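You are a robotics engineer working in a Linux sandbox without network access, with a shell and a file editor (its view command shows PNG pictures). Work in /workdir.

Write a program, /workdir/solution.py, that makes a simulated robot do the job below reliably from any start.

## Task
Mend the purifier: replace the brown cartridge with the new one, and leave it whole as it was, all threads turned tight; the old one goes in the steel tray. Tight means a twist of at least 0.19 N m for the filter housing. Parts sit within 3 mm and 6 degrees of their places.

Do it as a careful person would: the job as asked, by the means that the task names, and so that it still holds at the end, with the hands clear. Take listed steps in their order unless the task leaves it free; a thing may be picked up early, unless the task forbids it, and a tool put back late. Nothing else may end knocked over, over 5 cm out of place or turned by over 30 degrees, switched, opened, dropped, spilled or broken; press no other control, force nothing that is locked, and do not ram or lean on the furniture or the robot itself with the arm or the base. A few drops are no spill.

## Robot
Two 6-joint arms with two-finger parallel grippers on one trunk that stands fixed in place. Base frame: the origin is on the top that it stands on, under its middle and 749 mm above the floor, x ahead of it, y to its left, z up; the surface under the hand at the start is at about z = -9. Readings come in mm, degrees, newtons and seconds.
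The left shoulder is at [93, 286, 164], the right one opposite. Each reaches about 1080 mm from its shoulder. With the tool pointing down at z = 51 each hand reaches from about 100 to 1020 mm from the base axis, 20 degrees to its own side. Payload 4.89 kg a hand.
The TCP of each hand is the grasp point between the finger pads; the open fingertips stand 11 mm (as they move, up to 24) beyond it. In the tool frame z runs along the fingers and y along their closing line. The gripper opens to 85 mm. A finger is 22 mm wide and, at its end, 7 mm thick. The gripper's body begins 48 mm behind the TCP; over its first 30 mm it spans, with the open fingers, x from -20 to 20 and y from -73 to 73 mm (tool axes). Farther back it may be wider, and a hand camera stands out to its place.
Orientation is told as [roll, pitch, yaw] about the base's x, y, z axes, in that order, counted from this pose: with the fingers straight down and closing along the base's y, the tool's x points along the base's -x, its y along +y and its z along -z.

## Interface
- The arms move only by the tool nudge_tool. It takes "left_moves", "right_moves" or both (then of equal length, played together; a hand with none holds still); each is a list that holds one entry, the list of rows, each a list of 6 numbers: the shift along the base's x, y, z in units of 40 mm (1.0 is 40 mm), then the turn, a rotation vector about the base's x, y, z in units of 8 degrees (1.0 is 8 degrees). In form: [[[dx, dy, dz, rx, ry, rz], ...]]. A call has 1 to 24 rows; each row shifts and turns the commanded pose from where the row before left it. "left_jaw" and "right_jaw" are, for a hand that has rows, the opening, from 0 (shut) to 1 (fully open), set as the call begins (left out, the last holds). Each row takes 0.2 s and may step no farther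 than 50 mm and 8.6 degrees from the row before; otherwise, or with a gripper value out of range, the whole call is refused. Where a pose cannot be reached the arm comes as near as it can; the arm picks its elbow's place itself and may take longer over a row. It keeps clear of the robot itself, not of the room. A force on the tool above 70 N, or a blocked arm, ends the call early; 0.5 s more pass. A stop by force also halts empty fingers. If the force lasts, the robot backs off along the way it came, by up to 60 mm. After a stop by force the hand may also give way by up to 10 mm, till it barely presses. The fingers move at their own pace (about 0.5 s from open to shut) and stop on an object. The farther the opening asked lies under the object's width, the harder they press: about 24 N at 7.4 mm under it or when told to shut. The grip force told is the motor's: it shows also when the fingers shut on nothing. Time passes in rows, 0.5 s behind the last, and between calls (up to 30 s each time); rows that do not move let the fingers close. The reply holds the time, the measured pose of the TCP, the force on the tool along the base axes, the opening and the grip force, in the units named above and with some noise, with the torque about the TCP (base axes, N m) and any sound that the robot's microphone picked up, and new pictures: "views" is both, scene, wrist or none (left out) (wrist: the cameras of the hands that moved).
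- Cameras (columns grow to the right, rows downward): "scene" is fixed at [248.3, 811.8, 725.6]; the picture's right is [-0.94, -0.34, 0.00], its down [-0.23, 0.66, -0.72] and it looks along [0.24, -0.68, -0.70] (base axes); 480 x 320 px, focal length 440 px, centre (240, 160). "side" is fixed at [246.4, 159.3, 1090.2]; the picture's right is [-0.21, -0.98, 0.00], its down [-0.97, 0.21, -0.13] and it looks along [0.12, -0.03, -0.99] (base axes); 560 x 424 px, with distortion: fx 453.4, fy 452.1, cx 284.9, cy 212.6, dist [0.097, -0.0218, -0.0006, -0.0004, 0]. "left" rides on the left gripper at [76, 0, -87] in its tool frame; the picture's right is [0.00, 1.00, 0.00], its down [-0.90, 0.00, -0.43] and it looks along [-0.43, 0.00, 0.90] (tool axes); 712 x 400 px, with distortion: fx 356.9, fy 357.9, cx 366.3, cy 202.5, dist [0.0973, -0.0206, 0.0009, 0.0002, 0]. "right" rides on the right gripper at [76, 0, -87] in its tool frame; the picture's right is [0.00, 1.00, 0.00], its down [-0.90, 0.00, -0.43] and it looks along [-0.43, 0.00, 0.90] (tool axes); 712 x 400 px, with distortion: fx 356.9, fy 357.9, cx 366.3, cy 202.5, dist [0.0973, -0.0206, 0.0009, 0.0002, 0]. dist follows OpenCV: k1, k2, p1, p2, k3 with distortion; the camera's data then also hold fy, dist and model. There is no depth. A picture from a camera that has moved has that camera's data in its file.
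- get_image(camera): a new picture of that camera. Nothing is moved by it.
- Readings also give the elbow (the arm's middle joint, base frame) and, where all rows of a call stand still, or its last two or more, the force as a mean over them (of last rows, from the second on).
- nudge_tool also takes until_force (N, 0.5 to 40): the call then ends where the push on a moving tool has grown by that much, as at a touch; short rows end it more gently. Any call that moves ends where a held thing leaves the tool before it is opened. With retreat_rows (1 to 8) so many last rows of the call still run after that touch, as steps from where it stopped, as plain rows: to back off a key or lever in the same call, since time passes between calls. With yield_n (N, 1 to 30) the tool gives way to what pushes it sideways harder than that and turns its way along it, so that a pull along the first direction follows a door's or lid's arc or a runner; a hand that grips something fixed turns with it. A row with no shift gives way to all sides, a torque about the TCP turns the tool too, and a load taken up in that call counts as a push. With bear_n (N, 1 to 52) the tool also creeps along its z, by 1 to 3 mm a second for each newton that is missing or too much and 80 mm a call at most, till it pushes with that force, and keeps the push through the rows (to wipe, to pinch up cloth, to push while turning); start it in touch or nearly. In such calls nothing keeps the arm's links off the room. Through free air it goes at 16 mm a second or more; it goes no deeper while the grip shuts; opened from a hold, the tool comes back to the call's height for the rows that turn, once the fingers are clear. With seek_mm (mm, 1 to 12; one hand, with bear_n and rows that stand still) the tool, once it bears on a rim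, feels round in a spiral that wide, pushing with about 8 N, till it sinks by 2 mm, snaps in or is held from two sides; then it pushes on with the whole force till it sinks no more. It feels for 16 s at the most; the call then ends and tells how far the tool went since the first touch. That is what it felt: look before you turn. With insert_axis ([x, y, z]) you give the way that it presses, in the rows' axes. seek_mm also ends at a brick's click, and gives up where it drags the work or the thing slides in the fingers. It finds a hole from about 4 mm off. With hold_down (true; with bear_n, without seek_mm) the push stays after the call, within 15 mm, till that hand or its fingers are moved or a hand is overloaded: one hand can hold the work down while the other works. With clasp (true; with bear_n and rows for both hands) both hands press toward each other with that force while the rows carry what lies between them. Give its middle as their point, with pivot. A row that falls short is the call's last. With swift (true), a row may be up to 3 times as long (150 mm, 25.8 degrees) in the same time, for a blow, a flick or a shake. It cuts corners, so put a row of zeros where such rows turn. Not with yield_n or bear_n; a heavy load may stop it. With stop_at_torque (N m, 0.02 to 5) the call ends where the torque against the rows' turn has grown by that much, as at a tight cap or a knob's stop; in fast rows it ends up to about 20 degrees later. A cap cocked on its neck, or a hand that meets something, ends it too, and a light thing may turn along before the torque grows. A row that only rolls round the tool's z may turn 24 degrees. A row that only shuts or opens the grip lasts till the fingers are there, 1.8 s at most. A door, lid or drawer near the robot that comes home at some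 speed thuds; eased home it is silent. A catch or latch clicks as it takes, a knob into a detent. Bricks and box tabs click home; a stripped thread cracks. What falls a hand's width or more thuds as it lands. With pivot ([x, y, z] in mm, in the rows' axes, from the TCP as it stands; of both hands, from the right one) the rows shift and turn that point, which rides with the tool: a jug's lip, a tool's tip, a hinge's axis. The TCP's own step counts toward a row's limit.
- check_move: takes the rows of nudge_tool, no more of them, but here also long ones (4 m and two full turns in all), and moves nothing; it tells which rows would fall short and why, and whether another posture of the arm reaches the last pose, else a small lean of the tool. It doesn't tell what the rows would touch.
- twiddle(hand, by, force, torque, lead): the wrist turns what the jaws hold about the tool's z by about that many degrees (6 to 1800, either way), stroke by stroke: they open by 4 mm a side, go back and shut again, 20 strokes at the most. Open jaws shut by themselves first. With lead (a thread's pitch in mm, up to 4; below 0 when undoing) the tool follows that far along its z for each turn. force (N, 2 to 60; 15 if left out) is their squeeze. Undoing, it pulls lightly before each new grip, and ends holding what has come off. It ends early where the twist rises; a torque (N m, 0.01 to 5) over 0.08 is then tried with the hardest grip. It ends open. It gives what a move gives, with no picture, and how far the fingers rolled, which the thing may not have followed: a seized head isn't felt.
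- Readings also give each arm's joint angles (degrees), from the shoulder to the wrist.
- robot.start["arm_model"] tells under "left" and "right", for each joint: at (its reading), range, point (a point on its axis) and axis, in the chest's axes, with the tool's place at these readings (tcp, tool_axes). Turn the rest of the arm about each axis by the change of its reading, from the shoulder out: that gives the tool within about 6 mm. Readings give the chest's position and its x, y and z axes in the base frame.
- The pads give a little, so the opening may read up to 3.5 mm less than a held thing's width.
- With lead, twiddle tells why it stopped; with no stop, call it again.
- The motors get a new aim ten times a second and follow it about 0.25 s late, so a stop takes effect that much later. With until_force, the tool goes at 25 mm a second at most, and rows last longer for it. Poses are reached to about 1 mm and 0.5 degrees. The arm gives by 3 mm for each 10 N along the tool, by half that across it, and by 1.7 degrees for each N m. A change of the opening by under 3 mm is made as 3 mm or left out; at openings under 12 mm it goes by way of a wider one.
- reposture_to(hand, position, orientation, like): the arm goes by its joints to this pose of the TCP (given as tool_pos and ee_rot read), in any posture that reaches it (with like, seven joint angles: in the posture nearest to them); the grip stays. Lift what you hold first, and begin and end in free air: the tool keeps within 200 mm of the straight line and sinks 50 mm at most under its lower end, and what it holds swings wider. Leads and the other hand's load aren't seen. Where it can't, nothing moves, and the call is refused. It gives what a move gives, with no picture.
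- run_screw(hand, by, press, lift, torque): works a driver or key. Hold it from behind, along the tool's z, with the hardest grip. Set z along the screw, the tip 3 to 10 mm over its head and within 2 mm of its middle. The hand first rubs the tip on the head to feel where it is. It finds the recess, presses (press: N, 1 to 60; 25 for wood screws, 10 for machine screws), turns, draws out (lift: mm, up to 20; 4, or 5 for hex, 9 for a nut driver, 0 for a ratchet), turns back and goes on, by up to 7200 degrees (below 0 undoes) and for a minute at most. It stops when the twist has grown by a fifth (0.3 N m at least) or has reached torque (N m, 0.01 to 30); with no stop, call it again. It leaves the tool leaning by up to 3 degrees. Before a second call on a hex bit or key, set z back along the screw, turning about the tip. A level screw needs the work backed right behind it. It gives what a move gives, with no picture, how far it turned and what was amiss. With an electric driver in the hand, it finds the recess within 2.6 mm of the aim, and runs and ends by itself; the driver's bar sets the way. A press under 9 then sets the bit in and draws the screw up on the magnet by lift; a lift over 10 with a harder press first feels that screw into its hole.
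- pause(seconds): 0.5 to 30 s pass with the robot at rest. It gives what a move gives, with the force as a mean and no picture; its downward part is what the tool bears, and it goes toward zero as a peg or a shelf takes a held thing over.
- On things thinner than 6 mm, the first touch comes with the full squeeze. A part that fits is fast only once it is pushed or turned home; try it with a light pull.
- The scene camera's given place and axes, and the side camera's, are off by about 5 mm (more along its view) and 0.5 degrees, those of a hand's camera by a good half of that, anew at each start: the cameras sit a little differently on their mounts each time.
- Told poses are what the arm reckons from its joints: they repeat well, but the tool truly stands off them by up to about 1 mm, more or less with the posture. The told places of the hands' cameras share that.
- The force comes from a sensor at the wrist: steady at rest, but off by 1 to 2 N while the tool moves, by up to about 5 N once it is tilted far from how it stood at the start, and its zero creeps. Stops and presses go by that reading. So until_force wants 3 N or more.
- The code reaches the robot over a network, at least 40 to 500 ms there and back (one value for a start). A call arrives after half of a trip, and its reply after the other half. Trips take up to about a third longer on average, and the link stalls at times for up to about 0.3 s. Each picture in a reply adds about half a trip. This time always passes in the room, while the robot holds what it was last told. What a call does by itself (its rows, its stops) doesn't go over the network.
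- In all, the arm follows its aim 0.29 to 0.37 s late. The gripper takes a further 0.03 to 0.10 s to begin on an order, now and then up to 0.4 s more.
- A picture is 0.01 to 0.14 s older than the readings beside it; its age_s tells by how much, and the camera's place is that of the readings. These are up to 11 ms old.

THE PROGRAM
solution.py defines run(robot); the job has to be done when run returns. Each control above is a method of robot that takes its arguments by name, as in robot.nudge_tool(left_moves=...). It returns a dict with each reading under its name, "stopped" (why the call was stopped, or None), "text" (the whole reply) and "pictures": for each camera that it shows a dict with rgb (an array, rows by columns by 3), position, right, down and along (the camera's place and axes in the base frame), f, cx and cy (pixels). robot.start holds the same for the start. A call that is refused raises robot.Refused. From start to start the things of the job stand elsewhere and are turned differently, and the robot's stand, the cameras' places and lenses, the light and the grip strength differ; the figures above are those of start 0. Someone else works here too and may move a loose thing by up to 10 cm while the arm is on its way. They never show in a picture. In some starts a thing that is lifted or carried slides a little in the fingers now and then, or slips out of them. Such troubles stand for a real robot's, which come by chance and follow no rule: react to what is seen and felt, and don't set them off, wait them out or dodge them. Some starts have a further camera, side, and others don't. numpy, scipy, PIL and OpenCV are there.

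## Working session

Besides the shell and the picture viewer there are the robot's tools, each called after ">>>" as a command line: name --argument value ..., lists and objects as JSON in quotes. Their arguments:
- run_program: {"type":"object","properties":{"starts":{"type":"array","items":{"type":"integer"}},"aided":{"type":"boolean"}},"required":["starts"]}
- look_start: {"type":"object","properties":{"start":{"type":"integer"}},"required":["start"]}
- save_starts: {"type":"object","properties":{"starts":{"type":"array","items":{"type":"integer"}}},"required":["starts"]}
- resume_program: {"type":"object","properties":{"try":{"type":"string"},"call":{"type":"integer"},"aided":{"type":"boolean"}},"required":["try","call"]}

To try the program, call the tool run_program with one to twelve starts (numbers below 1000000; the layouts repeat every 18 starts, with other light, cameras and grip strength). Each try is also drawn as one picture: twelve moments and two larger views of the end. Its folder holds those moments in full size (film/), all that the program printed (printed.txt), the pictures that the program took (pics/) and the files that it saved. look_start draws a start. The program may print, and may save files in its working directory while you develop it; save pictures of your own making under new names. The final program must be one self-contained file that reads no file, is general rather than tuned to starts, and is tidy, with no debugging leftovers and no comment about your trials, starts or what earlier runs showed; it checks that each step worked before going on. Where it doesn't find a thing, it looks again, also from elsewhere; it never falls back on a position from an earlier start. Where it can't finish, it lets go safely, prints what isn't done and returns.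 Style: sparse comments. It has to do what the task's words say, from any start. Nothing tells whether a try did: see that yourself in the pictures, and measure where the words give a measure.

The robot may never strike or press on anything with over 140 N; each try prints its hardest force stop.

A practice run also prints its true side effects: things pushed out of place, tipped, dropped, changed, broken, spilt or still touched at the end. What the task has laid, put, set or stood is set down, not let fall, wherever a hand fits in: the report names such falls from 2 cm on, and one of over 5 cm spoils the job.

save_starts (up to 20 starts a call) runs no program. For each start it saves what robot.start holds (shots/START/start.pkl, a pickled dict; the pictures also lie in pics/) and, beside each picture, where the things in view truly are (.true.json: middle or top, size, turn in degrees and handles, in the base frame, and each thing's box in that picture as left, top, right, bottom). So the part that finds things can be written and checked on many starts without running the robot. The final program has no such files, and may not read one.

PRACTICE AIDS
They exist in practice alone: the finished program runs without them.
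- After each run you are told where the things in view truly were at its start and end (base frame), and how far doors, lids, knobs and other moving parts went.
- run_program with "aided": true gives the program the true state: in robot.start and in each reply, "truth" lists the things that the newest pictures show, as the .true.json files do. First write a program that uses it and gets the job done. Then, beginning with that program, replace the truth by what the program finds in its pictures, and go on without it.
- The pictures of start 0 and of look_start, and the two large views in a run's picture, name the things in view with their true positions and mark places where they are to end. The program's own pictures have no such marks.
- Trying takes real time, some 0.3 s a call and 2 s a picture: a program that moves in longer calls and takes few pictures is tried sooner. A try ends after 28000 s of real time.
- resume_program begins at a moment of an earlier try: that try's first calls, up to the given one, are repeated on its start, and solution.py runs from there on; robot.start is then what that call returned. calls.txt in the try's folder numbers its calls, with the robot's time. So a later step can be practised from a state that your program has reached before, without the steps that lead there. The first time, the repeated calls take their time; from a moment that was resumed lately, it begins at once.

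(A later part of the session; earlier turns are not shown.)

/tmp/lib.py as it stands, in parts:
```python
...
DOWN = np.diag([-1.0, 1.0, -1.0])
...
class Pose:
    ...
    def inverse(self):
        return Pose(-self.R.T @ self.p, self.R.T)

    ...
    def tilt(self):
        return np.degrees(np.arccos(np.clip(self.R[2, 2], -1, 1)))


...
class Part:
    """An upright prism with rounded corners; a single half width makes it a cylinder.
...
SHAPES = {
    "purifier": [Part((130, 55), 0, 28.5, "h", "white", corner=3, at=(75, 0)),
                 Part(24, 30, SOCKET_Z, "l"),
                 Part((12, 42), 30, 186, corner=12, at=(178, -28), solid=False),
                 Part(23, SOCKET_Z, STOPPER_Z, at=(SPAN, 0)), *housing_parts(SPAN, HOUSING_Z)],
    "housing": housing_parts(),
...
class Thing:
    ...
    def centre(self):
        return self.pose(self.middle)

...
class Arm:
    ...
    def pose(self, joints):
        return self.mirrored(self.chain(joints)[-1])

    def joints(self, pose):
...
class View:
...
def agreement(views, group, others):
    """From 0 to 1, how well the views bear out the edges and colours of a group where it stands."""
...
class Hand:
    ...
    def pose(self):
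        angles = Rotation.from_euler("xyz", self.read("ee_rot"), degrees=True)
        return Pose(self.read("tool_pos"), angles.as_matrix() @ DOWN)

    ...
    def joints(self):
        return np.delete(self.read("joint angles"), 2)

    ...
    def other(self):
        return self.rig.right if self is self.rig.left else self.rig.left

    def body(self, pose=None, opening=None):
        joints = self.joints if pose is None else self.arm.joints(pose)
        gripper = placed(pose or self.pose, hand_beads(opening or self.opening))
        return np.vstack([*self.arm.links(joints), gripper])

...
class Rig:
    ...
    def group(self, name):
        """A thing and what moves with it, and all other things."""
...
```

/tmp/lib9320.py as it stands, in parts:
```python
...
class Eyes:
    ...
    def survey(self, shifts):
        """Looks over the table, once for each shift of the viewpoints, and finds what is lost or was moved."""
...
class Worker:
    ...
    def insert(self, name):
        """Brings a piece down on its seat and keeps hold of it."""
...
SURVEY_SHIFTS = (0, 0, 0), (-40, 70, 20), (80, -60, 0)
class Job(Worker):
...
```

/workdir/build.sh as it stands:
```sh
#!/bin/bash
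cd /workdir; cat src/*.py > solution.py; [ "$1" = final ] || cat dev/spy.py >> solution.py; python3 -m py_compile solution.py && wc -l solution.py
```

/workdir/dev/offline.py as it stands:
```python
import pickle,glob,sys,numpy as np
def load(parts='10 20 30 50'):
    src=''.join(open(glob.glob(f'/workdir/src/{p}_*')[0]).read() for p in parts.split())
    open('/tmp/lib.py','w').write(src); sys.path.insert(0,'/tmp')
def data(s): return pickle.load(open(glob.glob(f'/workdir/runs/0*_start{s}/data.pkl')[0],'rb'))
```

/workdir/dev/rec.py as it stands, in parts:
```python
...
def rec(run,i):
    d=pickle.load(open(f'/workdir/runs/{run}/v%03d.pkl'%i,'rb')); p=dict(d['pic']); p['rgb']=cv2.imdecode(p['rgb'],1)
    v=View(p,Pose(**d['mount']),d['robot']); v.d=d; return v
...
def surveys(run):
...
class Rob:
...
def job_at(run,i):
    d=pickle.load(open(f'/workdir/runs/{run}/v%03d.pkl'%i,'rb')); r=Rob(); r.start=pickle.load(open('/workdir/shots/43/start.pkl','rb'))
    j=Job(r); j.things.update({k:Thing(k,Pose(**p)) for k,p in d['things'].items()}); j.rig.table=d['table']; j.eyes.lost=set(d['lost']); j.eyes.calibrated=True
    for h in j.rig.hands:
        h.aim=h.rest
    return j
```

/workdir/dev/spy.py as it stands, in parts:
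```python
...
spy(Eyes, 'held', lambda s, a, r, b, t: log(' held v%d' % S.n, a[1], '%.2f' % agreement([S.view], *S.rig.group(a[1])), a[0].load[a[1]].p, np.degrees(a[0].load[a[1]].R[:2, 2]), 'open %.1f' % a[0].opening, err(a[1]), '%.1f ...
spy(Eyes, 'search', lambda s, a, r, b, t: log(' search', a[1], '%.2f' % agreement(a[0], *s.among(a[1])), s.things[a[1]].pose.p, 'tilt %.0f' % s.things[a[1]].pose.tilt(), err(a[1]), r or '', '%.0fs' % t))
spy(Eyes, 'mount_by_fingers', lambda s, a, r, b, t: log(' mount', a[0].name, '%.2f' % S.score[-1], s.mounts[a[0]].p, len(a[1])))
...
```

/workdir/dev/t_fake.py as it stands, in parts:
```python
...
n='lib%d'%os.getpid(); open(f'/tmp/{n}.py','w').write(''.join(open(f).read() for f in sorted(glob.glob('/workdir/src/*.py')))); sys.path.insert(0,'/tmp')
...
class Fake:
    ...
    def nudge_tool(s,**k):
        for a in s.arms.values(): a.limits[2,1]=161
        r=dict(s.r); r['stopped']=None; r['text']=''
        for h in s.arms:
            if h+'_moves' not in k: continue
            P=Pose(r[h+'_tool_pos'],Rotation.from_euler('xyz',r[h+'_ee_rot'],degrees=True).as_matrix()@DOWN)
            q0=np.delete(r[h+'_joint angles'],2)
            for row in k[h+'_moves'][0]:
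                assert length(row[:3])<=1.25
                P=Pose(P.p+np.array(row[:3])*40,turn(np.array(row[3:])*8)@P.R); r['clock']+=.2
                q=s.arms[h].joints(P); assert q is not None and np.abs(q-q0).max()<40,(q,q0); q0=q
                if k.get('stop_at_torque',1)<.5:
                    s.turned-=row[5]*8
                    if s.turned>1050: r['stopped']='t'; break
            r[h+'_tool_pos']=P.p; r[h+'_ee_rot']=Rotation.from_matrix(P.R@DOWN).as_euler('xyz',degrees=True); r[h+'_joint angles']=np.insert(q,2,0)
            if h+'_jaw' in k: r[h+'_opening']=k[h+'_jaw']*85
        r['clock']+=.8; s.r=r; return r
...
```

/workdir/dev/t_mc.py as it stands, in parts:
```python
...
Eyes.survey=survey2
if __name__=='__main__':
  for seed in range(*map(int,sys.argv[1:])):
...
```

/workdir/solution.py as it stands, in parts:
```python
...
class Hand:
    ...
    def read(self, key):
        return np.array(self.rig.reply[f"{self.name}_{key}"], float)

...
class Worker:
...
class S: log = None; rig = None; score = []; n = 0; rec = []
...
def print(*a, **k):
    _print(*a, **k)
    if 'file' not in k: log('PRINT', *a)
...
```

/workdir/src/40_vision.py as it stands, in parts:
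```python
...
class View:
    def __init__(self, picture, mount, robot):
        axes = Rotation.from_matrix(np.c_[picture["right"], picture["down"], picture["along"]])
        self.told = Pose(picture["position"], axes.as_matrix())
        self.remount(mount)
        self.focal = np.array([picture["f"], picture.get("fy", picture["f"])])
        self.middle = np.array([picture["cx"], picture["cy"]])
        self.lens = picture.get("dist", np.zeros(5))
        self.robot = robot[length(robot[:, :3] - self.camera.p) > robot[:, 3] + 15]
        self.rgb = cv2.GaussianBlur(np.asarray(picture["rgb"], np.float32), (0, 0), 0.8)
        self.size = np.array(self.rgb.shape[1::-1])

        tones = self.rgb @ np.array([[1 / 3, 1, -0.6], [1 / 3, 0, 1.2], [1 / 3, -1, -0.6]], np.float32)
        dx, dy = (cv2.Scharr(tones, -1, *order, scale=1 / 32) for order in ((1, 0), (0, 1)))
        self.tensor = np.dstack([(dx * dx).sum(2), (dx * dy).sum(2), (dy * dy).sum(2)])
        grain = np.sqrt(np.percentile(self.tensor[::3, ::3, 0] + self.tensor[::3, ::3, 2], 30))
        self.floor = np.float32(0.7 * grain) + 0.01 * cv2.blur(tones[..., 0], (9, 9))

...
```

```bash
cd /workdir && cut -c1-200 runs/039*/log.txt; ./build.sh && (cd dev && python3 resume.py 033_start516 46 8) && sed -i 's/job.steps()\[8:\]/job.steps()[8:9]/' solution.py && cat >> solution.py <<'E'
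_mr = Worker.make_room
def mr(self, name):
    S.k = getattr(S, 'k', 0) + 1
    return S.k > 1 and _mr(self, name)
Worker.make_room = mr
E
```

```text
 934.2 STEP put the locking bar back
 947.0  confirm v1 l bar 0.91 [-1.  -0.3 -0.1] err [-0.6  0.4 -0.5] 
 953.3  confirm v2 l bar 0.87 [0.5 0.2 0. ] err [-0.1  0.5 -0.4] 
 956.7   close bar 44.1 37.0 [-0.4  0.4 -0.9] 
 964.8  held v3 bar 0.82 [-8.5 -0.2 37.8] [28.3  0.2] open 44.1 err [-0.8 -0.2  0.5] 0.0s
 973.0   touch set_down [-0.3 -0.2 17.2] [-0.2 -0.2 -0.7] True
 977.2  confirm v4 l bar 0.89 [-0.2 -0.4  0.1] err [-0.2 -0.4 -1.2] 
 977.2  set_down l bar [290.  260.   -9.3] tilt 0 
 983.3  confirm v5 l bar 0.91 [0.5 1.  0.2] err [ 0.3  0.6 -1.1] 
 989.5  confirm v6 l bar 0.77 [-0.5 -0.1  0.1] err [-0.2  0.5 -1. ] 
 992.2   close bar 14.0 37.2 [-0.5  0.   2.2] 
 998.8  held v7 bar 0.80 [ 0.3  0.2 34.8] [-0.1  0. ] open 14.0 err [-0.4  0.5  0.1] 0.0s
 998.8  confirm v7 l purifier 0.77 [ 0.5  0.7 -0. ] err [ 0.5  1.1 -0.1] 
1005.8   touch insert [ 0.1 -0.5  7.1] [-1.1  0.   0.8] True
1010.0  confirm v8 l bar 0.91 [ 0.5 -0.3  0.1] err [ 0.   0.5 -0. ] 
1010.0 STEP take the hands away
1563 solution.py
```

>>> resume_program --try "033_start516" --call 197 --aided true

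```text
start 516: the program ran to its end; ended at 707 s after 86 calls; force stops 0; side effects: none; picture: runs/040_start516/film.png
truly, at the start (base frame, mm): purifier base middle [277.0, 112.0, 91.0], turned -81.0 degrees; new cartridge middle [381.0, 368.0, 52.0], turned -162.0 degrees; carbon block middle [281.0, 92.0, 83.0], turned -81.0 degrees; guard cage middle [265.0, 186.0, 87.0], turned -81.0 degrees; guard cage middle [281.0, 92.0, 87.0], turned -81.0 degrees; locking bar middle [273.0, 139.0, 162.0], turned -81.0 degrees; filter housing middle [265.0, 186.0, 97.0], turned -81.0 degrees; filter housing middle [281.0, 92.0, 97.0], turned -81.0 degrees; brown cartridge middle [265.0, 186.0, 83.0], turned -81.0 degrees; scrap top [362.0, -151.0, 2.0], turned -73.0 degrees; purifier leaflet middle [587.0, 67.0, 131.0], turned -84.0 degrees; peg stand middle [360.0, 328.0, 11.0], turned -99.0 degrees; steel tray middle [362.0, -151.0, 18.0], turned -73.0 degrees
truly, at the end (base frame, mm): purifier base middle [277.0, 113.0, 91.0], turned -81.0 degrees; new cartridge middle [265.0, 187.0, 83.0], turned 148.0 degrees; carbon block middle [280.0, 93.0, 83.0], turned -81.0 degrees; guard cage middle [265.0, 186.0, 87.0], turned -66.0 degrees; bore stopper middle [265.0, 187.0, 135.0], turned -65.0 degrees; guard cage middle [280.0, 93.0, 87.0], turned -81.0 degrees; locking bar middle [140.0, 109.0, 14.0], turned -60.0 degrees; filter housing middle [410.0, 108.0, 65.0], turned -40.0 degrees; filter housing middle [280.0, 93.0, 97.0], turned -81.0 degrees; brown cartridge middle [362.0, -152.0, 44.0], turned -90.0 degrees; scrap top [362.0, -151.0, 2.0], turned -73.0 degrees; peg stand middle [360.0, 328.0, 11.0], turned -99.0 degrees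; purifier leaflet middle [587.0, 67.0, 131.0], turned -84.0 degrees; steel tray middle [362.0, -151.0, 18.0], turned -73.0 degrees
Trying to put the cage back: the cage had to be dragged into the open
```

```bash
cd /workdir && cut -c1-200 runs/040*/log.txt
```

```text
 482.6 STEP put the cage back
 497.8  confirm v1 l cage 0.61 [-0.6  1.4  0.1] err [-0.4  0.5  1.1] 
 503.4   touch drag_out [0.4 0.  8.5] [0.8 2.2 1. ] True
 508.9 PRINT Trying to put the cage back: the cage had to be dragged into the open
 533.2  search cage 0.65 [473.7 159.1  22. ] tilt 90 err [-0.4  0.1  1. ]  26s
 572.9  confirm v7 l cage 0.57 [-0.3  0.7 -0. ] err [-0.8  0.6  1. ] 
 579.1  confirm v8 l cage 0.63 [ 0.2  0.1 -0.1] err [-0.6  0.6  0.9] 
 581.7   close cage 45.5 37.8 [1.5 1.7 0. ] 
 592.3  held v9 cage 0.62 [-25.2   0.1  12.4] [57.3  0. ] open 45.5 err [0.6 0.  1.4] 1.1s
 601.8   touch set_down [ 0.7  0.3 15.3] [1.4 1.1 1.1] True
 605.9  confirm v10 l cage 0.54 [-1.8  0.6  0. ] err [0.3 0.6 1.1] 
 605.9  set_down l cage [490.  309.5  22.1] tilt 90 
 624.2  confirm v11 l cage 0.75 [-0.3  0.  -0.2] err [0.4 0.7 0.9] 
 630.5  confirm v12 l cage 0.81 [-1.6 -0.2 -0.2] err [-0.4  0.4  0.8] 
 633.0   close cage 44.8 37.9 [1.6 1.4 0.1] 
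 647.2  held v13 cage 0.77 [-36.6   0.1  51.5] [39.8 -0. ] open 44.8 err [0.1 0.  0.1] 1.1s
 656.8   touch set_down [-0.2 -0.1 14.3] [ 1.8 -3.4 -0.5] True
 660.9  confirm v14 l cage 0.82 [ 0.3 -0.9 -0.1] err [ 0.3 -0.9  0.5] 
 660.9  set_down l cage [150.  -40.   -0.9] tilt 0 
 666.9  confirm v15 l cage 0.80 [-0.4 -0.1 -0.1] err [-0.1 -1.   0.5] 
 673.2  confirm v16 l cage 0.69 [-0.2  0.2 -0.2] err [-0.2 -0.8  0.2] 
 675.8   close cage 44.8 37.5 [1.6 0.8 0.8] 
 686.3  held v17 cage 0.72 [-0.3  0.3 76.5] [-0.2  0.2] open 44.8 err [-0.3  0.1  2.1] 1.3s
 686.3  confirm v17 l purifier 0.76 [-0.  -0.7 -0.1] err [ 0.1 -0.8  1.1] 
 702.3   touch insert [-0.1 -0.6  8.4] [1.1 0.5 1.2] True
 706.4  confirm v18 l cage 0.80 [ 0.4 -0.  -0.1] err [0.3 0.2 0.8] 
```

```bash
cd /workdir && grep -H "left the tool\|not in the fingers\|not where it was" runs/02[0-9]*/printed.txt runs/03[0-3]*/printed.txt | cut -c6-150 | sed 's/printed.txt:Trying to//' | head -50; ls shots | tr '\n' ' '
```

```text
025_start205/ unscrew the housing: the housing is not in the fingers
025_start205/ unscrew the housing: the housing is not in the fingers
025_start205/ draw the stopper: the cage is not where it was
025_start81/ put the locking bar back: the bar is not where it was
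025_start89/ stand the new cartridge up: the new is not in the fingers
030_start205/ screw the housing tight: the housing is not in the fingers
030_start506/ unscrew the housing: the housing is not in the fingers
030_start506/ unscrew the housing: the housing is not in the fingers
030_start506/ unscrew the housing: the housing is not in the fingers
030_start506/ screw the housing tight: the housing is not in the fingers
030_start509/ take the cage off: the cage is not in the fingers
030_start509/ put the locking bar back: the bar is not in the fingers
030_start510/ take the cage off: the cage is not in the fingers
030_start512/ put the new cartridge in: the new is not in the fingers
030_start512/ screw the housing tight: the housing is not in the fingers
030_start514/ take the locking bar off: the bar is not in the fingers
030_start515/ stand the new cartridge up: the new is not in the fingers
030_start515/ put the cage back: the cage is not in the fingers
030_start521/ stand the new cartridge up: the new is not in the fingers
030_start521/ stand the new cartridge up: the left hand was stopped: stopped in row 8 (left hand): the held thing left the t
033_start43/ screw the housing tight: the housing is not where it was
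033_start504/ put the brown cartridge in the tray: the left hand was stopped: stopped in row 5 (left hand): the held thing l
033_start506/ screw the housing tight: the housing is not in the fingers
033_start506/ screw the housing tight: the housing is not in the fingers
033_start509/ put the cage back: the cage is not where it was
033_start518/ screw the housing tight: the housing is not where it was
033_start521/ put the locking bar back: the bar is not where it was
0 1 10 100 101 102 103 104 105 106 107 109 11 111 112 113 114 116 117 118 12 120 122 124 125 127 13 130 132 133 134 135 14 143 145 15 150 151 153 16 163 168 17 171 186 187 2 204 205 223 241 259 277 295 3 313 331 349 367 385 4 403 43 5 504 506 509 510 512 514 515 516 518 521 6 7 72 73 74 75 76 77 78 79 8 80 81 82 83 84 85 86 87 88 89 9 90 91 92 93 94 95 96 97 98 99 
```

```bash
cd /workdir && ./build.sh final && awk 'length>120{print FILENAME": "FNR": "length}' solution.py; python3 -m pyflakes solution.py 2>&1 | head; python3 - <<'E'
import re,ast
s=open('/workdir/solution.py').read()
t=ast.parse(s)
names={n.name for n in ast.walk(t) if isinstance(n,(ast.FunctionDef,ast.ClassDef))}|{n.id for n in ast.walk(t) if isinstance(n,ast.Name) and n.id.isupper()}|{a.name for n in ast.walk(t) if isinstance(n,ast.ImportFrom) for a in n.names}|{n.attr for n in ast.walk(t) if isinstance(n,ast.Attribute) and isinstance(n.ctx,ast.Store)}
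print([n for n in names if len(re.findall(r'\b'+n+r'\b',s))<2])
E
cd dev && timeout 500 python3 t_fake.py 18 25 35 | cut -c1-200
```

```text
1502 solution.py
python3.13: No module named pyflakes
['run', '__add__', '__call__', '__mul__']
0 272 6.1  l bar [220 190]  l housing [380 -40]  l cage [310 280]  l old [ 281 -192] ok 
7 287 5.7  l new [150 -40]  l bar [360  90]  l housing [ 410 -100]  l cage [300 260]  l old [ 271 -197] ok 
17 321 5.9  l new [390 220]  l bar [150 140]  l housing [500 360]  l cage [390 320]  l old [ 286 -119] ok 
```

>>> run_program --starts '[1008,1009,1010,1011,1012,1013,1014,1015,1016,1017,1018,1025]'

```text
start 1008: the program ran to its end; ended at 565 s after 247 calls; force stops 0; side effects: none; picture: runs/041_start1008/film.png
truly, at the start (base frame, mm): purifier base middle [337.0, 112.0, 92.0], turned -135.0 degrees; new cartridge middle [382.0, 400.0, 53.0], turned 5.0 degrees; carbon block middle [322.0, 98.0, 85.0], turned -135.0 degrees; guard cage middle [390.0, 165.0, 89.0], turned -135.0 degrees; guard cage middle [322.0, 98.0, 89.0], turned -135.0 degrees; locking bar middle [356.0, 131.0, 163.0], turned -135.0 degrees; filter housing middle [390.0, 165.0, 98.0], turned -135.0 degrees; filter housing middle [322.0, 98.0, 98.0], turned -135.0 degrees; brown cartridge middle [390.0, 165.0, 85.0], turned -135.0 degrees; scrap top [281.0, -192.0, 4.0], turned -83.0 degrees; purifier leaflet middle [586.0, 60.0, 132.0], turned -103.0 degrees; peg stand middle [398.0, 379.0, 13.0], turned -130.0 degrees; steel tray middle [281.0, -192.0, 20.0], turned -83.0 degrees
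truly, at the end (base frame, mm): purifier base middle [337.0, 111.0, 92.0], turned -136.0 degrees; new cartridge middle [390.0, 163.0, 85.0], turned -130.0 degrees; carbon block middle [323.0, 97.0, 85.0], turned -136.0 degrees; guard cage middle [390.0, 163.0, 89.0], turned -130.0 degrees; guard cage middle [323.0, 97.0, 89.0], turned -136.0 degrees; locking bar middle [357.0, 131.0, 163.0], turned -136.0 degrees; filter housing middle [391.0, 163.0, 98.0], turned -138.0 degrees; filter housing middle [323.0, 97.0, 98.0], turned -136.0 degrees; brown cartridge middle [281.0, -192.0, 45.0], turned -117.0 degrees; scrap top [281.0, -192.0, 4.0], turned -83.0 degrees; peg stand middle [398.0, 379.0, 13.0], turned -130.0 degrees
The cartridge is replaced and the purifier is closed.

start 1009: the program ran to its end; ended at 803 s after 379 calls; force stops 0; side effects: none; picture: runs/041_start1009/film.png
truly, at the start (base frame, mm): purifier base middle [236.0, 114.0, 89.0], turned -90.0 degrees; new cartridge middle [298.0, 413.0, 15.0], turned 128.0 degrees; carbon block middle [236.0, 94.0, 81.0], turned -90.0 degrees; guard cage middle [235.0, 189.0, 85.0], turned -90.0 degrees; guard cage middle [236.0, 94.0, 85.0], turned -90.0 degrees; locking bar middle [236.0, 142.0, 160.0], turned -90.0 degrees; filter housing middle [235.0, 189.0, 94.0], turned -90.0 degrees; filter housing middle [236.0, 94.0, 94.0], turned -90.0 degrees; brown cartridge middle [235.0, 189.0, 81.0], turned -90.0 degrees; scrap top [312.0, -238.0, 0.0], turned -78.0 degrees; purifier leaflet middle [493.0, 6.0, 129.0], turned -80.0 degrees; peg stand middle [205.0, 321.0, 9.0], turned -76.0 degrees
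truly, at the end (base frame, mm): purifier base middle [236.0, 114.0, 89.0], turned -89.0 degrees; new cartridge middle [236.0, 190.0, 81.0], turned 45.0 degrees; carbon block middle [236.0, 94.0, 81.0], turned -89.0 degrees; guard cage middle [236.0, 189.0, 85.0], turned -89.0 degrees; guard cage middle [236.0, 94.0, 85.0], turned -89.0 degrees; locking bar middle [236.0, 141.0, 160.0], turned -90.0 degrees; filter housing middle [235.0, 189.0, 94.0], turned -67.0 degrees; filter housing middle [236.0, 94.0, 94.0], turned -89.0 degrees; brown cartridge middle [312.0, -238.0, 42.0], turned -82.0 degrees; scrap top [312.0, -238.0, 0.0], turned -78.0 degrees
Trying to put the locking bar back: the bar is not where it was
Trying to put the locking bar back: the bar does not go onto its seat
The cartridge is replaced and the purifier is closed.

start 1010: the program ran to its end; ended at 670 s after 312 calls; force stops 0; side effects: none; picture: runs/041_start1010/film.png
truly, at the start (base frame, mm): purifier base middle [271.0, 115.0, 88.0], turned -55.0 degrees; new cartridge middle [371.0, 389.0, 49.0], turned 109.0 degrees; carbon block middle [282.0, 98.0, 80.0], turned -55.0 degrees; guard cage middle [227.0, 176.0, 84.0], turned -55.0 degrees; guard cage middle [282.0, 98.0, 84.0], turned -55.0 degrees; locking bar middle [255.0, 137.0, 159.0], turned -55.0 degrees; filter housing middle [227.0, 176.0, 93.0], turned -55.0 degrees; filter housing middle [282.0, 98.0, 93.0], turned -55.0 degrees; brown cartridge middle [227.0, 176.0, 80.0], turned -55.0 degrees; scrap top [347.0, -154.0, -1.0], turned -66.0 degrees; purifier leaflet middle [571.0, 52.0, 128.0], turned -95.0 degrees; steel tray middle [347.0, -154.0, 15.0], turned -66.0 degrees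; peg stand middle [336.0, 398.0, 8.0], turned -76.0 degrees
truly, at the end (base frame, mm): purifier base middle [270.0, 115.0, 88.0], turned -55.0 degrees; new cartridge middle [227.0, 176.0, 80.0], turned 53.0 degrees; carbon block middle [281.0, 99.0, 80.0], turned -55.0 degrees; guard cage middle [227.0, 176.0, 84.0], turned -54.0 degrees; guard cage middle [281.0, 99.0, 84.0], turned -55.0 degrees; locking bar middle [253.0, 137.0, 159.0], turned -55.0 degrees; filter housing middle [227.0, 176.0, 93.0], turned 0.0 degrees; filter housing middle [281.0, 99.0, 93.0], turned -55.0 degrees; brown cartridge middle [347.0, -155.0, 41.0], turned -90.0 degrees; scrap top [347.0, -154.0, -1.0], turned -66.0 degrees; peg stand middle [336.0, 398.0, 8.0], turned -76.0 degrees
Trying to draw the stopper: the cage cannot be reached: the fingers met something
The cartridge is replaced and the purifier is closed.

start 1011: the program ran to its end; ended at 652 s after 292 calls; force stops 0; side effects: none; picture: runs/041_start1011/film.png
truly, at the start (base frame, mm): purifier base middle [279.0, 186.0, 86.0], turned -99.0 degrees; new cartridge middle [358.0, 367.0, 11.0], turned 42.0 degrees; carbon block middle [276.0, 166.0, 78.0], turned -99.0 degrees; guard cage middle [290.0, 260.0, 82.0], turned -99.0 degrees; guard cage middle [276.0, 166.0, 82.0], turned -99.0 degrees; locking bar middle [283.0, 213.0, 157.0], turned -99.0 degrees; filter housing middle [290.0, 260.0, 91.0], turned -99.0 degrees; filter housing middle [276.0, 166.0, 91.0], turned -99.0 degrees; brown cartridge middle [290.0, 260.0, 78.0], turned -99.0 degrees; scrap top [398.0, -145.0, -3.0], turned -119.0 degrees; steel tray middle [398.0, -145.0, 13.0], turned -119.0 degrees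; peg stand middle [286.0, 474.0, 6.0], turned -108.0 degrees; purifier leaflet middle [569.0, 184.0, 126.0], turned -79.0 degrees
truly, at the end (base frame, mm): purifier base middle [279.0, 184.0, 86.0], turned -99.0 degrees; new cartridge middle [290.0, 258.0, 78.0], turned 66.0 degrees; carbon block middle [276.0, 165.0, 78.0], turned -99.0 degrees; guard cage middle [291.0, 258.0, 82.0], turned -98.0 degrees; guard cage middle [276.0, 165.0, 82.0], turned -99.0 degrees; locking bar middle [283.0, 212.0, 157.0], turned -99.0 degrees; filter housing middle [290.0, 258.0, 91.0], turned 8.0 degrees; filter housing middle [276.0, 164.0, 91.0], turned -99.0 degrees; brown cartridge middle [398.0, -147.0, 39.0], turned -88.0 degrees; scrap top [398.0, -145.0, -3.0], turned -119.0 degrees; purifier leaflet middle [569.0, 184.0, 126.0], turned -79.0 degrees; peg stand middle [286.0, 474.0, 6.0], turned -108.0 degrees
The cartridge is replaced and the purifier is closed.

start 1012: the program ran to its end; ended at 730 s after 297 calls; force stops 0; side effects: none; picture: runs/041_start1012/film.png
truly, at the start (base frame, mm): purifier base middle [318.0, 13.0, 91.0], turned -115.0 degrees; new cartridge middle [268.0, 454.0, 17.0], turned -18.0 degrees; carbon block middle [309.0, -5.0, 83.0], turned -115.0 degrees; guard cage middle [349.0, 81.0, 87.0], turned -115.0 degrees; guard cage middle [309.0, -5.0, 87.0], turned -115.0 degrees; locking bar middle [329.0, 38.0, 162.0], turned -115.0 degrees; filter housing middle [349.0, 81.0, 97.0], turned -115.0 degrees; filter housing middle [309.0, -5.0, 97.0], turned -115.0 degrees; brown cartridge middle [349.0, 81.0, 83.0], turned -115.0 degrees; scrap top [251.0, -293.0, 2.0], turned -119.0 degrees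; purifier leaflet middle [553.0, -55.0, 131.0], turned -86.0 degrees; peg stand middle [356.0, 292.0, 11.0], turned -114.0 degrees
truly, at the end (base frame, mm): purifier base middle [317.0, 14.0, 91.0], turned -115.0 degrees; new cartridge middle [349.0, 82.0, 83.0], turned -156.0 degrees; carbon block middle [309.0, -5.0, 83.0], turned -115.0 degrees; guard cage middle [349.0, 82.0, 87.0], turned -115.0 degrees; guard cage middle [309.0, -5.0, 87.0], turned -115.0 degrees; locking bar middle [329.0, 39.0, 162.0], turned -115.0 degrees; filter housing middle [349.0, 82.0, 97.0], turned -129.0 degrees; filter housing middle [309.0, -5.0, 97.0], turned -115.0 degrees; brown cartridge middle [270.0, -304.0, 44.0], turned 150.0 degrees; scrap top [251.0, -293.0, 2.0], turned -119.0 degrees; peg stand middle [356.0, 292.0, 11.0], turned -114.0 degrees
Trying to put the locking bar back: the bar is not where it was
The cartridge is replaced and the purifier is closed.

start 1013: the program ran to its end; ended at 655 s after 274 calls; force stops 0; side effects: none; picture: runs/041_start1013/film.png
truly, at the start (base frame, mm): purifier base middle [254.0, 82.0, 86.0], turned -89.0 degrees; new cartridge middle [358.0, 315.0, 46.0], turned 160.0 degrees; carbon block middle [254.0, 62.0, 78.0], turned -89.0 degrees; guard cage middle [252.0, 157.0, 82.0], turned -89.0 degrees; guard cage middle [254.0, 62.0, 82.0], turned -89.0 degrees; locking bar middle [253.0, 109.0, 157.0], turned -89.0 degrees; filter housing middle [252.0, 157.0, 91.0], turned -89.0 degrees; filter housing middle [254.0, 62.0, 91.0], turned -89.0 degrees; brown cartridge middle [252.0, 157.0, 78.0], turned -89.0 degrees; scrap top [217.0, -210.0, -3.0], turned -74.0 degrees; purifier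 leaflet middle [543.0, 48.0, 126.0], turned -114.0 degrees; peg stand middle [388.0, 351.0, 6.0], turned -86.0 degrees
truly, at the end (base frame, mm): purifier base middle [253.0, 83.0, 86.0], turned -89.0 degrees; new cartridge middle [251.0, 159.0, 78.0], turned 102.0 degrees; carbon block middle [253.0, 63.0, 78.0], turned -89.0 degrees; guard cage middle [251.0, 158.0, 82.0], turned -86.0 degrees; guard cage middle [253.0, 63.0, 82.0], turned -89.0 degrees; locking bar middle [253.0, 111.0, 157.0], turned -88.0 degrees; filter housing middle [251.0, 158.0, 91.0], turned -67.0 degrees; filter housing middle [253.0, 63.0, 91.0], turned -89.0 degrees; brown cartridge middle [229.0, -174.0, 38.0], turned -147.0 degrees; scrap top [217.0, -210.0, -3.0], turned -74.0 degrees; peg stand middle [388.0, 351.0, 6.0], turned -85.0 degrees
The cartridge is replaced and the purifier is closed.

start 1014: the program ran to its end; ended at 666 s after 278 calls; force stops 0; side effects: none; picture: runs/041_start1014/film.png
truly, at the start (base frame, mm): purifier base middle [271.0, 19.0, 88.0], turned -102.0 degrees; new cartridge middle [198.0, 248.0, 13.0], turned 131.0 degrees; carbon block middle [267.0, 0.0, 80.0], turned -102.0 degrees; guard cage middle [288.0, 92.0, 84.0], turned -102.0 degrees; guard cage middle [267.0, 0.0, 84.0], turned -102.0 degrees; locking bar middle [277.0, 46.0, 158.0], turned -102.0 degrees; filter housing middle [288.0, 92.0, 93.0], turned -102.0 degrees; filter housing middle [267.0, 0.0, 93.0], turned -102.0 degrees; brown cartridge middle [288.0, 92.0, 80.0], turned -102.0 degrees; scrap top [174.0, -256.0, -1.0], turned -118.0 degrees; purifier leaflet middle [480.0, -138.0, 127.0], turned -87.0 degrees
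truly, at the end (base frame, mm): purifier base middle [271.0, 20.0, 88.0], turned -102.0 degrees; new cartridge middle [287.0, 93.0, 80.0], turned 150.0 degrees; carbon block middle [267.0, 0.0, 80.0], turned -102.0 degrees; guard cage middle [288.0, 93.0, 84.0], turned -105.0 degrees; guard cage middle [267.0, 0.0, 84.0], turned -102.0 degrees; locking bar middle [277.0, 47.0, 158.0], turned -103.0 degrees; filter housing middle [288.0, 93.0, 93.0], turned -112.0 degrees; filter housing middle [267.0, 0.0, 93.0], turned -102.0 degrees; brown cartridge middle [194.0, -267.0, 40.0], turned -150.0 degrees; scrap top [174.0, -256.0, -1.0], turned -118.0 degrees; purifier leaflet middle [480.0, -138.0, 127.0], turned -87.0 degrees; peg stand middle [309.0, 315.0, 8.0], turned -112.0 degrees
The cartridge is replaced and the purifier is closed.

start 1015: the simulator could not run this start; take another

start 1016: the program ran to its end; ended at 749 s after 267 calls; force stops 0; side effects: none; picture: runs/041_start1016/film.png
truly, at the start (base frame, mm): purifier base middle [347.0, 151.0, 85.0], turned -139.0 degrees; new cartridge middle [534.0, 291.0, 10.0], turned -108.0 degrees; carbon block middle [332.0, 138.0, 77.0], turned -139.0 degrees; guard cage middle [404.0, 200.0, 81.0], turned -139.0 degrees; guard cage middle [332.0, 138.0, 81.0], turned -139.0 degrees; locking bar middle [368.0, 169.0, 156.0], turned -139.0 degrees; filter housing middle [404.0, 200.0, 90.0], turned -139.0 degrees; filter housing middle [332.0, 138.0, 90.0], turned -139.0 degrees; brown cartridge middle [404.0, 200.0, 77.0], turned -139.0 degrees; scrap top [250.0, -223.0, -4.0], turned -69.0 degrees; purifier leaflet middle [558.0, -8.0, 125.0], turned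 -106.0 degrees; peg stand middle [449.0, 346.0, 5.0], turned -109.0 degrees
truly, at the end (base frame, mm): purifier base middle [347.0, 152.0, 85.0], turned -139.0 degrees; new cartridge middle [404.0, 202.0, 77.0], turned -33.0 degrees; carbon block middle [332.0, 138.0, 77.0], turned -139.0 degrees; guard cage middle [404.0, 202.0, 81.0], turned -139.0 degrees; guard cage middle [332.0, 138.0, 81.0], turned -139.0 degrees; locking bar middle [368.0, 170.0, 156.0], turned -138.0 degrees; filter housing middle [403.0, 201.0, 90.0], turned -50.0 degrees; filter housing middle [332.0, 138.0, 90.0], turned -139.0 degrees; scrap top [250.0, -223.0, -4.0], turned -69.0 degrees; peg stand middle [449.0, 346.0, 5.0], turned -109.0 degrees
The cartridge is replaced and the purifier is closed.

start 1017: the program ran to its end; ended at 649 s after 286 calls; force stops 0; side effects: none; picture: runs/041_start1017/film.png
truly, at the start (base frame, mm): purifier base middle [214.0, 94.0, 83.0], turned -127.0 degrees; new cartridge middle [259.0, 297.0, 10.0], turned -58.0 degrees; carbon block middle [202.0, 78.0, 76.0], turned -127.0 degrees; guard cage middle [259.0, 155.0, 80.0], turned -127.0 degrees; guard cage middle [202.0, 78.0, 80.0], turned -127.0 degrees; locking bar middle [230.0, 117.0, 154.0], turned -127.0 degrees; filter housing middle [259.0, 155.0, 89.0], turned -127.0 degrees; filter housing middle [202.0, 78.0, 89.0], turned -127.0 degrees; brown cartridge middle [259.0, 155.0, 76.0], turned -127.0 degrees; scrap top [301.0, -197.0, -5.0], turned -76.0 degrees; purifier leaflet middle [540.0, 176.0, 123.0], turned -83.0 degrees; peg stand middle [334.0, 397.0, 4.0], turned -86.0 degrees; steel tray middle [301.0, -197.0, 11.0], turned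 -76.0 degrees
truly, at the end (base frame, mm): purifier base middle [214.0, 95.0, 83.0], turned -126.0 degrees; new cartridge middle [259.0, 156.0, 76.0], turned 69.0 degrees; carbon block middle [202.0, 79.0, 76.0], turned -126.0 degrees; guard cage middle [259.0, 156.0, 80.0], turned -126.0 degrees; guard cage middle [202.0, 79.0, 80.0], turned -126.0 degrees; locking bar middle [230.0, 118.0, 154.0], turned -126.0 degrees; filter housing middle [258.0, 156.0, 89.0], turned -101.0 degrees; filter housing middle [202.0, 79.0, 89.0], turned -126.0 degrees; brown cartridge middle [301.0, -197.0, 36.0], turned -90.0 degrees; scrap top [301.0, -197.0, -5.0], turned -76.0 degrees; purifier leaflet middle [540.0, 176.0, 123.0], turned -83.0 degrees; peg stand middle [334.0, 397.0, 4.0], turned -86.0 degrees
The cartridge is replaced and the purifier is closed.

start 1018: the program ran to its end; ended at 804 s after 306 calls; force stops 0; side effects: none; picture: runs/041_start1018/film.png
truly, at the start (base frame, mm): purifier base middle [318.0, 95.0, 88.0], turned -74.0 degrees; new cartridge middle [354.0, 390.0, 48.0], turned -123.0 degrees; carbon block middle [324.0, 76.0, 80.0], turned -74.0 degrees; guard cage middle [297.0, 167.0, 84.0], turned -74.0 degrees; guard cage middle [324.0, 76.0, 84.0], turned -74.0 degrees; locking bar middle [311.0, 122.0, 158.0], turned -74.0 degrees; filter housing middle [297.0, 167.0, 93.0], turned -74.0 degrees; filter housing middle [324.0, 76.0, 93.0], turned -74.0 degrees; brown cartridge middle [297.0, 167.0, 80.0], turned -74.0 degrees; scrap top [387.0, -152.0, -1.0], turned -81.0 degrees; purifier leaflet middle [591.0, 186.0, 127.0], turned -88.0 degrees; steel tray middle [387.0, -152.0, 15.0], turned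 -81.0 degrees; peg stand middle [312.0, 423.0, 8.0], turned -82.0 degrees
truly, at the end (base frame, mm): purifier base middle [318.0, 95.0, 88.0], turned -74.0 degrees; new cartridge middle [354.0, 390.0, 48.0], turned -123.0 degrees; carbon block middle [324.0, 76.0, 80.0], turned -74.0 degrees; guard cage middle [297.0, 167.0, 84.0], turned -74.0 degrees; guard cage middle [324.0, 76.0, 84.0], turned -74.0 degrees; locking bar middle [311.0, 122.0, 158.0], turned -74.0 degrees; filter housing middle [297.0, 167.0, 93.0], turned -74.0 degrees; filter housing middle [324.0, 76.0, 93.0], turned -74.0 degrees; brown cartridge middle [297.0, 167.0, 80.0], turned -74.0 degrees; scrap top [387.0, -152.0, -1.0], turned -81.0 degrees; purifier leaflet middle [591.0, 186.0, 127.0], turned -88.0 degrees; peg stand middle [312.0, 423.0, 8.0], turned -82.0 degrees
Trying to stand the new cartridge up: the new is where no hand can take it
Trying to stand the new cartridge up: the new is where no hand can take it
Trying to stand the new cartridge up: the new is where no hand can take it
Trying to stand the new cartridge up: the new is where no hand can take it
Trying to stand the new cartridge up: the new is where no hand can take it
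Trying to stand the new cartridge up: the new is where no hand can take it
Trying to stand the new cartridge up: the new is where no hand can take it
Trying to stand the new cartridge up: the new is where no hand can take it
Trying to stand the new cartridge up: the new is where no hand can take it
Trying to stand the new cartridge up: the new is where no hand can take it
Not done: stand the new cartridge up, take the locking bar off, unscrew the housing, draw the stopper, take the cage off, put the brown cartridge in the tray, put the new cartridge in, put the cage back, press the stopper home, screw the housing tight, put the locking bar back, take the hands away

start 1025: the program ran to its end; ended at 666 s after 293 calls; force stops 0; side effects: none; picture: runs/041_start1025/film.png
truly, at the start (base frame, mm): purifier base middle [264.0, 209.0, 87.0], turned -80.0 degrees; new cartridge middle [215.0, 534.0, 13.0], turned -125.0 degrees; carbon block middle [268.0, 190.0, 80.0], turned -80.0 degrees; guard cage middle [252.0, 283.0, 84.0], turned -80.0 degrees; guard cage middle [268.0, 190.0, 84.0], turned -80.0 degrees; locking bar middle [260.0, 236.0, 158.0], turned -80.0 degrees; filter housing middle [252.0, 283.0, 93.0], turned -80.0 degrees; filter housing middle [268.0, 190.0, 93.0], turned -80.0 degrees; brown cartridge middle [252.0, 283.0, 80.0], turned -80.0 degrees; scrap top [286.0, -119.0, -1.0], turned -119.0 degrees; purifier leaflet middle [586.0, 74.0, 127.0], turned -81.0 degrees; peg stand middle [321.0, 447.0, 8.0], turned -88.0 degrees; steel tray middle [286.0, -119.0, 15.0], turned -119.0 degrees
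truly, at the end (base frame, mm): purifier base middle [264.0, 209.0, 87.0], turned -80.0 degrees; new cartridge middle [251.0, 283.0, 80.0], turned 174.0 degrees; carbon block middle [267.0, 189.0, 80.0], turned -80.0 degrees; guard cage middle [251.0, 283.0, 84.0], turned -82.0 degrees; guard cage middle [267.0, 189.0, 84.0], turned -80.0 degrees; locking bar middle [259.0, 236.0, 158.0], turned -81.0 degrees; filter housing middle [251.0, 283.0, 93.0], turned -91.0 degrees; filter housing middle [267.0, 189.0, 93.0], turned -80.0 degrees; brown cartridge middle [286.0, -120.0, 40.0], turned -60.0 degrees; scrap top [286.0, -119.0, -1.0], turned -119.0 degrees; peg stand middle [321.0, 447.0, 8.0], turned -88.0 degrees
The cartridge is replaced and the purifier is closed.
```

```bash
cd /workdir && ls runs/041_start1018/pics | head -20 && python3 - <<'E'
import cv2,glob,numpy as np
f=sorted(glob.glob('runs/041_start1018/pics/*.png')); f=[x for x in f if not x.split('/')[-1].startswith('000')][:6]
print(f); im=[cv2.imread(x) for x in f]
cv2.imwrite('/tmp/m.png',np.vstack([np.hstack(im[i:i+2]) for i in (0,2,4)]))
E
```

```text
000_left.json
000_left.png
000_right.json
000_right.png
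000_scene.json
000_scene.png
000_side.json
000_side.png
002_left.json
002_left.png
004_left.json
004_left.png
007_right.json
007_right.png
010_right.json
010_right.png
012_left.json
012_left.png
015_left.json
015_left.png
['runs/041_start1018/pics/002_left.png', 'runs/041_start1018/pics/004_left.png', 'runs/041_start1018/pics/007_right.png', 'runs/041_start1018/pics/010_right.png', 'runs/041_start1018/pics/012_left.png', 'runs/041_start1018/pics/015_left.png']
```

View /tmp/m.png

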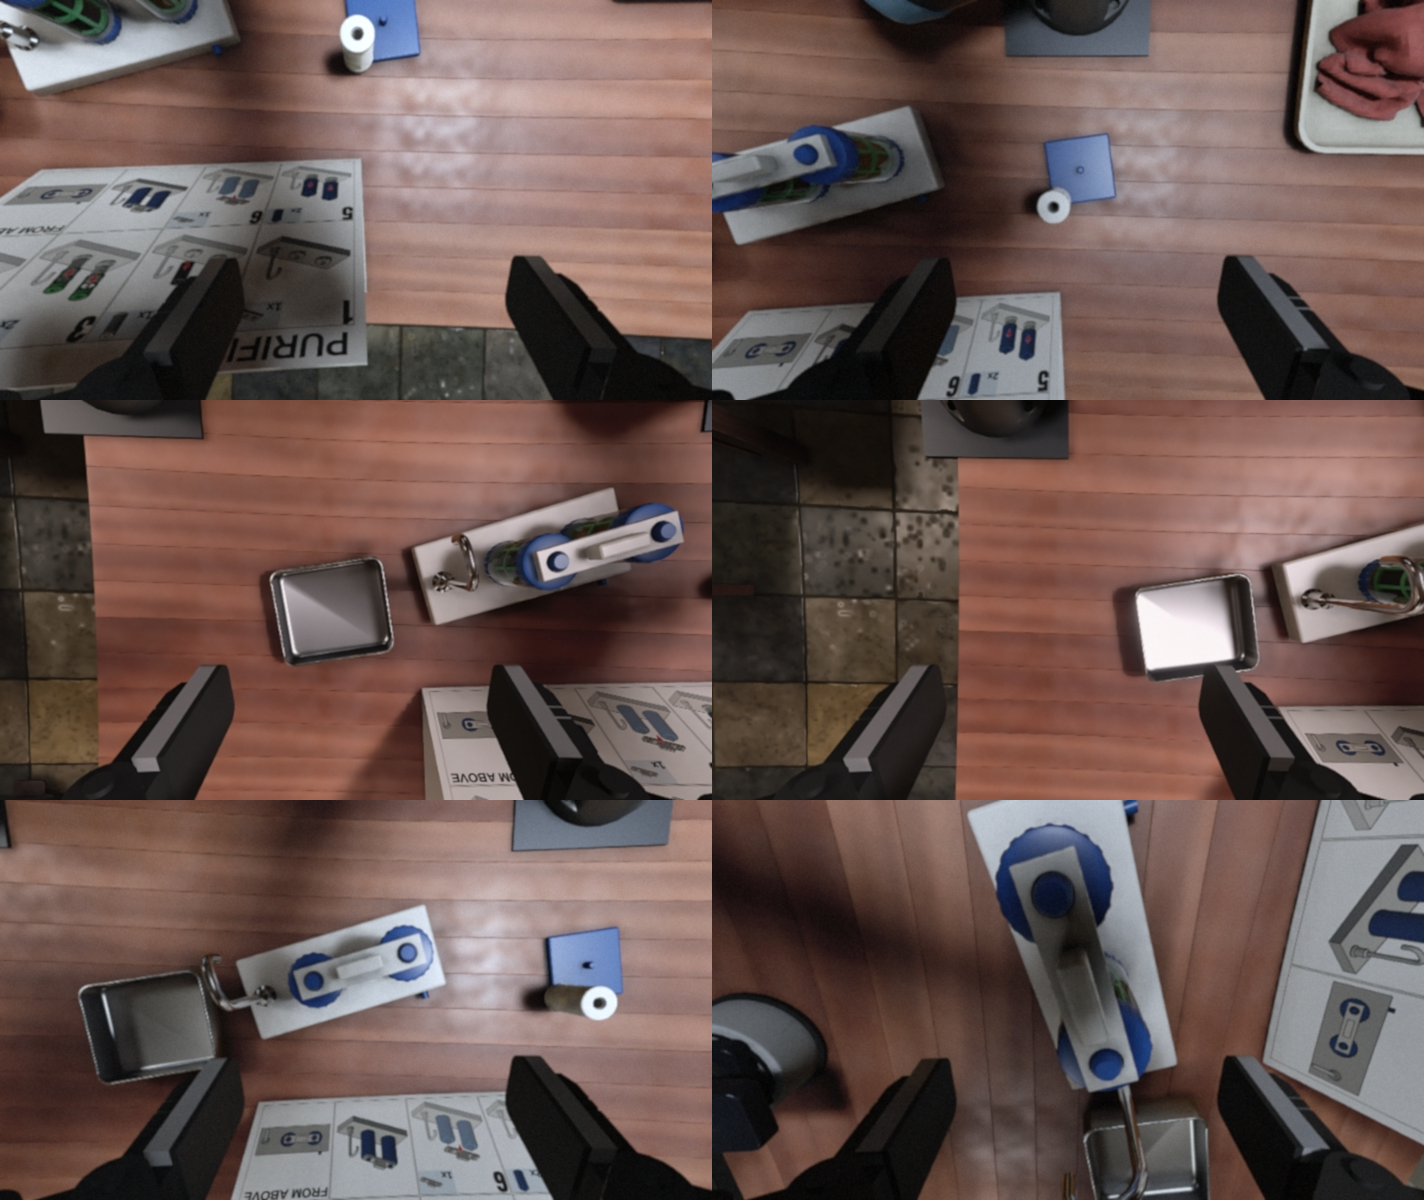

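```bash
cd /workdir/dev && cat ../runs/041_start1018/pics/002_left.json | head -c 600; echo; cat > t_replay.py <<'E'
"replays the first survey of a final-build run from its pics"
from rec import *
import json,time
def pictures(run):
    for f in sorted(glob.glob(f'/workdir/runs/{run}/pics/*.png')):
        b=os.path.basename(f)
        if not b.startswith('000'): yield b[4:-4],int(b[:3]),dict(json.load(open(f[:-4]+'.json')),rgb=cv2.imread(f)[...,::-1].copy())
CAM=Pose((76,0,-87),Rotation.from_matrix(np.c_[[0,1,0],[-.903,0,-.43],[-.43,0,.903]]).as_matrix())
def replay(run):
    r=Rob(); r.start=dict(pickle.load(open('/workdir/shots/43/start.pkl','rb'))); j=Job(r); it=pictures(run); j.seen=[]
    def look(s,hand):
        name,k,p=next(it); assert name==hand.name,(name,k)
        P=Pose(p['position'],Rotation.from_matrix(np.c_[p['right'],p['down'],p['along']]).as_matrix())*CAM.inverse()
        R=s.rig.reply; R[name+'_tool_pos']=P.p; R[name+'_ee_rot']=Rotation.from_matrix(P.R@DOWN).as_euler('xyz',degrees=True); R[name+'_joint angles']=np.insert(hand.arm.joints(P),2,0); hand.aim=P
        v=View(p,s.mounts[hand],np.r_[hand.body(),hand.other.body()]); j.seen.append(v); return v
    Eyes.look=look; Hand.go=lambda *a,**k:None
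    j.eyes.survey(SURVEY_SHIFTS[:1]); return j
if __name__=='__main__':
    bf=LIB.best_fit
    def best(views,group,others,poses,spread,*a,**k):
        r=bf(views,group,others,poses,spread,*a,**k)
        if len(poses)>1 and group[0].name!='fingers': print('  ',group[0].name,len(poses),spread,'%.2f'%r,group[0].pose.p,'tilt %.0f'%group[0].pose.tilt())
        return r
    LIB.best_fit=best
    for run_ in sys.argv[1:]:
        j=replay(run_); print(run_,{n:(t.centre.round().tolist(),round(t.pose.tilt())) for n,t in j.things.items() if n in('new','stand','tray')})
E
python3 t_replay.py 041_start1018
```

```text
{"position": [498.4, 399.4, 508.5], "right": [-0.0001, 1.0, 0.0018], "down": [0.9954, -0.0001, 0.0949], "along": [0.0949, 0.0017, -0.9954], "f": 356.9, "cx": 366.3, "cy": 202.5, "fy": 357.9, "dist": [0.0973, -0.0206, 0.0009, 0.0002, 0], "model": "radial", "age_s": 0.028}
   purifier 26 (5, 5, 6, 0, 0, 4) 0.75 [297.  165.3  -2.5] tilt 0
   leaflet 26 (5, 5, 6, 0, 0, 4) 0.71 [493.9 181.3  -0.9] tilt 60
   purifier 2 (5, 5, 0.3, 0, 0, 4) 0.83 [296.8 167.9  -5.1] tilt 0
   stand 26 (5, 5, 0.3, 0, 0, 4) 0.67 [115.6 470.7  -5.2] tilt 0
   tray 26 (5, 5, 0.3, 0, 0, 4) 0.72 [ 385.9 -151.9   -5.3] tilt 0
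   bar 2 (5, 5, 0.3, 0, 0, 4) 0.84 [310.  122.4 143. ] tilt 0
   housing 2 (5, 5, 0.3, 0, 0, 4) 0.85 [296.8 167.5  26.5] tilt 0
   new 26 (5, 5, 0.3, 0, 0, 4) 0.64 [354.8 390.9  -5.2] tilt 0
   new 25 (5, 5, 6, 6, 6, 6) 0.70 [ 81.3 342.8  23.9] tilt 106
041_start1018 {'stand': ([116.0, 471.0, 9.0], 0), 'tray': ([386.0, -152.0, 15.0], 0), 'new': ([355.0, 391.0, 36.0], 0)}
```

```bash
cd /workdir/dev && cat > t_plate.py <<'E'
from rec import *
for run in ('033_start514','033_start43','033_start509','033_start521'):
    vs=[rec(run,i) for i in surveys(run)[0]]; j=job_at(run,12); root=j.rig.left.arm.root
    best=[]
    for half in (80,85,90,95,100):
        for z in (-8,-4,0,4,8,12):
            SHAPES['plate']=[Part(half,-15,z,'h',corner=.5)]; sc=0
            for s in (1,-1):
                t=Thing('plate',Pose((root[0],s*root[1],0))); sc+=agreement(vs,[t],list(j.things.values()))
            best.append((round(sc/2,2),half,z))
    print(run,root,'table %.1f'%j.rig.table,sorted(best)[::-1][:5])
E
python3 t_plate.py; cat t_search.py
```

```text
033_start514 [ 59.8 420.1 164. ] table -3.8 [(np.float64(0.51), 95, -8), (np.float64(0.45), 100, 8), (np.float64(0.45), 100, 4), (np.float64(0.39), 95, -4), (np.float64(0.34), 100, 0)]
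033_start43 [ 59.8 420.1 164. ] table -9.3 [(np.float64(0.49), 100, -4), (np.float64(0.46), 100, -8), (np.float64(0.45), 100, 0), (np.float64(0.39), 100, 4), (np.float64(0.31), 95, -8)]
033_start509 [ 59.8 420.1 164. ] table 0.1 [(np.float64(0.44), 95, -4), (np.float64(0.42), 100, 12), (np.float64(0.39), 100, 8), (np.float64(0.34), 95, -8), (np.float64(0.24), 100, 4)]
033_start521 [ 59.8 420.1 164. ] table -2.2 [(np.float64(0.31), 95, -8), (np.float64(0.28), 100, -8), (np.float64(0.27), 100, 0), (np.float64(0.25), 100, 8), (np.float64(0.25), 95, -4)]
from rec import *
import time
NAMES = dict(purifier='purifier base', bar='locking bar', housing='filter housing', cage='guard cage', stopper='bore stopper', old='brown cartridge', new='new cartridge', stand='peg stand', tray='steel tray',leaflet='purifier leaflet')
_b=LIB.best_fit; SC=[]
def bf(v,g,o,poses,*a,**k):
    r=_b(v,g,o,poses,*a,**k)
    if sys._getframe(1).f_code.co_name in('search','trace'): SC.append(round(float(r),2))
    return r
LIB.best_fit=bf
for arg in sys.argv[1:]:
    run,ks=arg.split(':'); S=surveys(run); bg=[rec(run,i) for i in S[0]]
    for k in map(int,ks.split(',')) if ks else range(1,len(S)):
        vs=[rec(run,i) for i in S[k]]; j=job_at(run,S[k][0]); e=j.eyes
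        for v in bg: v.remount([w.mount for w in vs if w.d['hand']==v.d['hand']][0])
        e.background=bg; T=[t for v in vs for t in v.d['truth'] or []]
        for name in (*FIXTURES,*PIECES):
            SC.clear(); t=time.time(); lost=name in e.lost
            if lost or e.in_sight(vs,name) and not e.trace(vs,name,6,CLEAR):
                try: e.search(vs,name); r=''
                except Trouble: r='FAIL'
                th=j.things[name]; c=[(th.centre-t['centre'],t['tilt']) for t in T if t['name']==NAMES[name]]
                print(run,k,name,'lost'*lost,SC,th.centre,'tilt %.0f'%th.pose.tilt(),'err',*(min(c,key=lambda x:length(x[0])) if c else '?'),r,'%ds'%(time.time()-t),flush=True)
            e.lost.discard(name)
```

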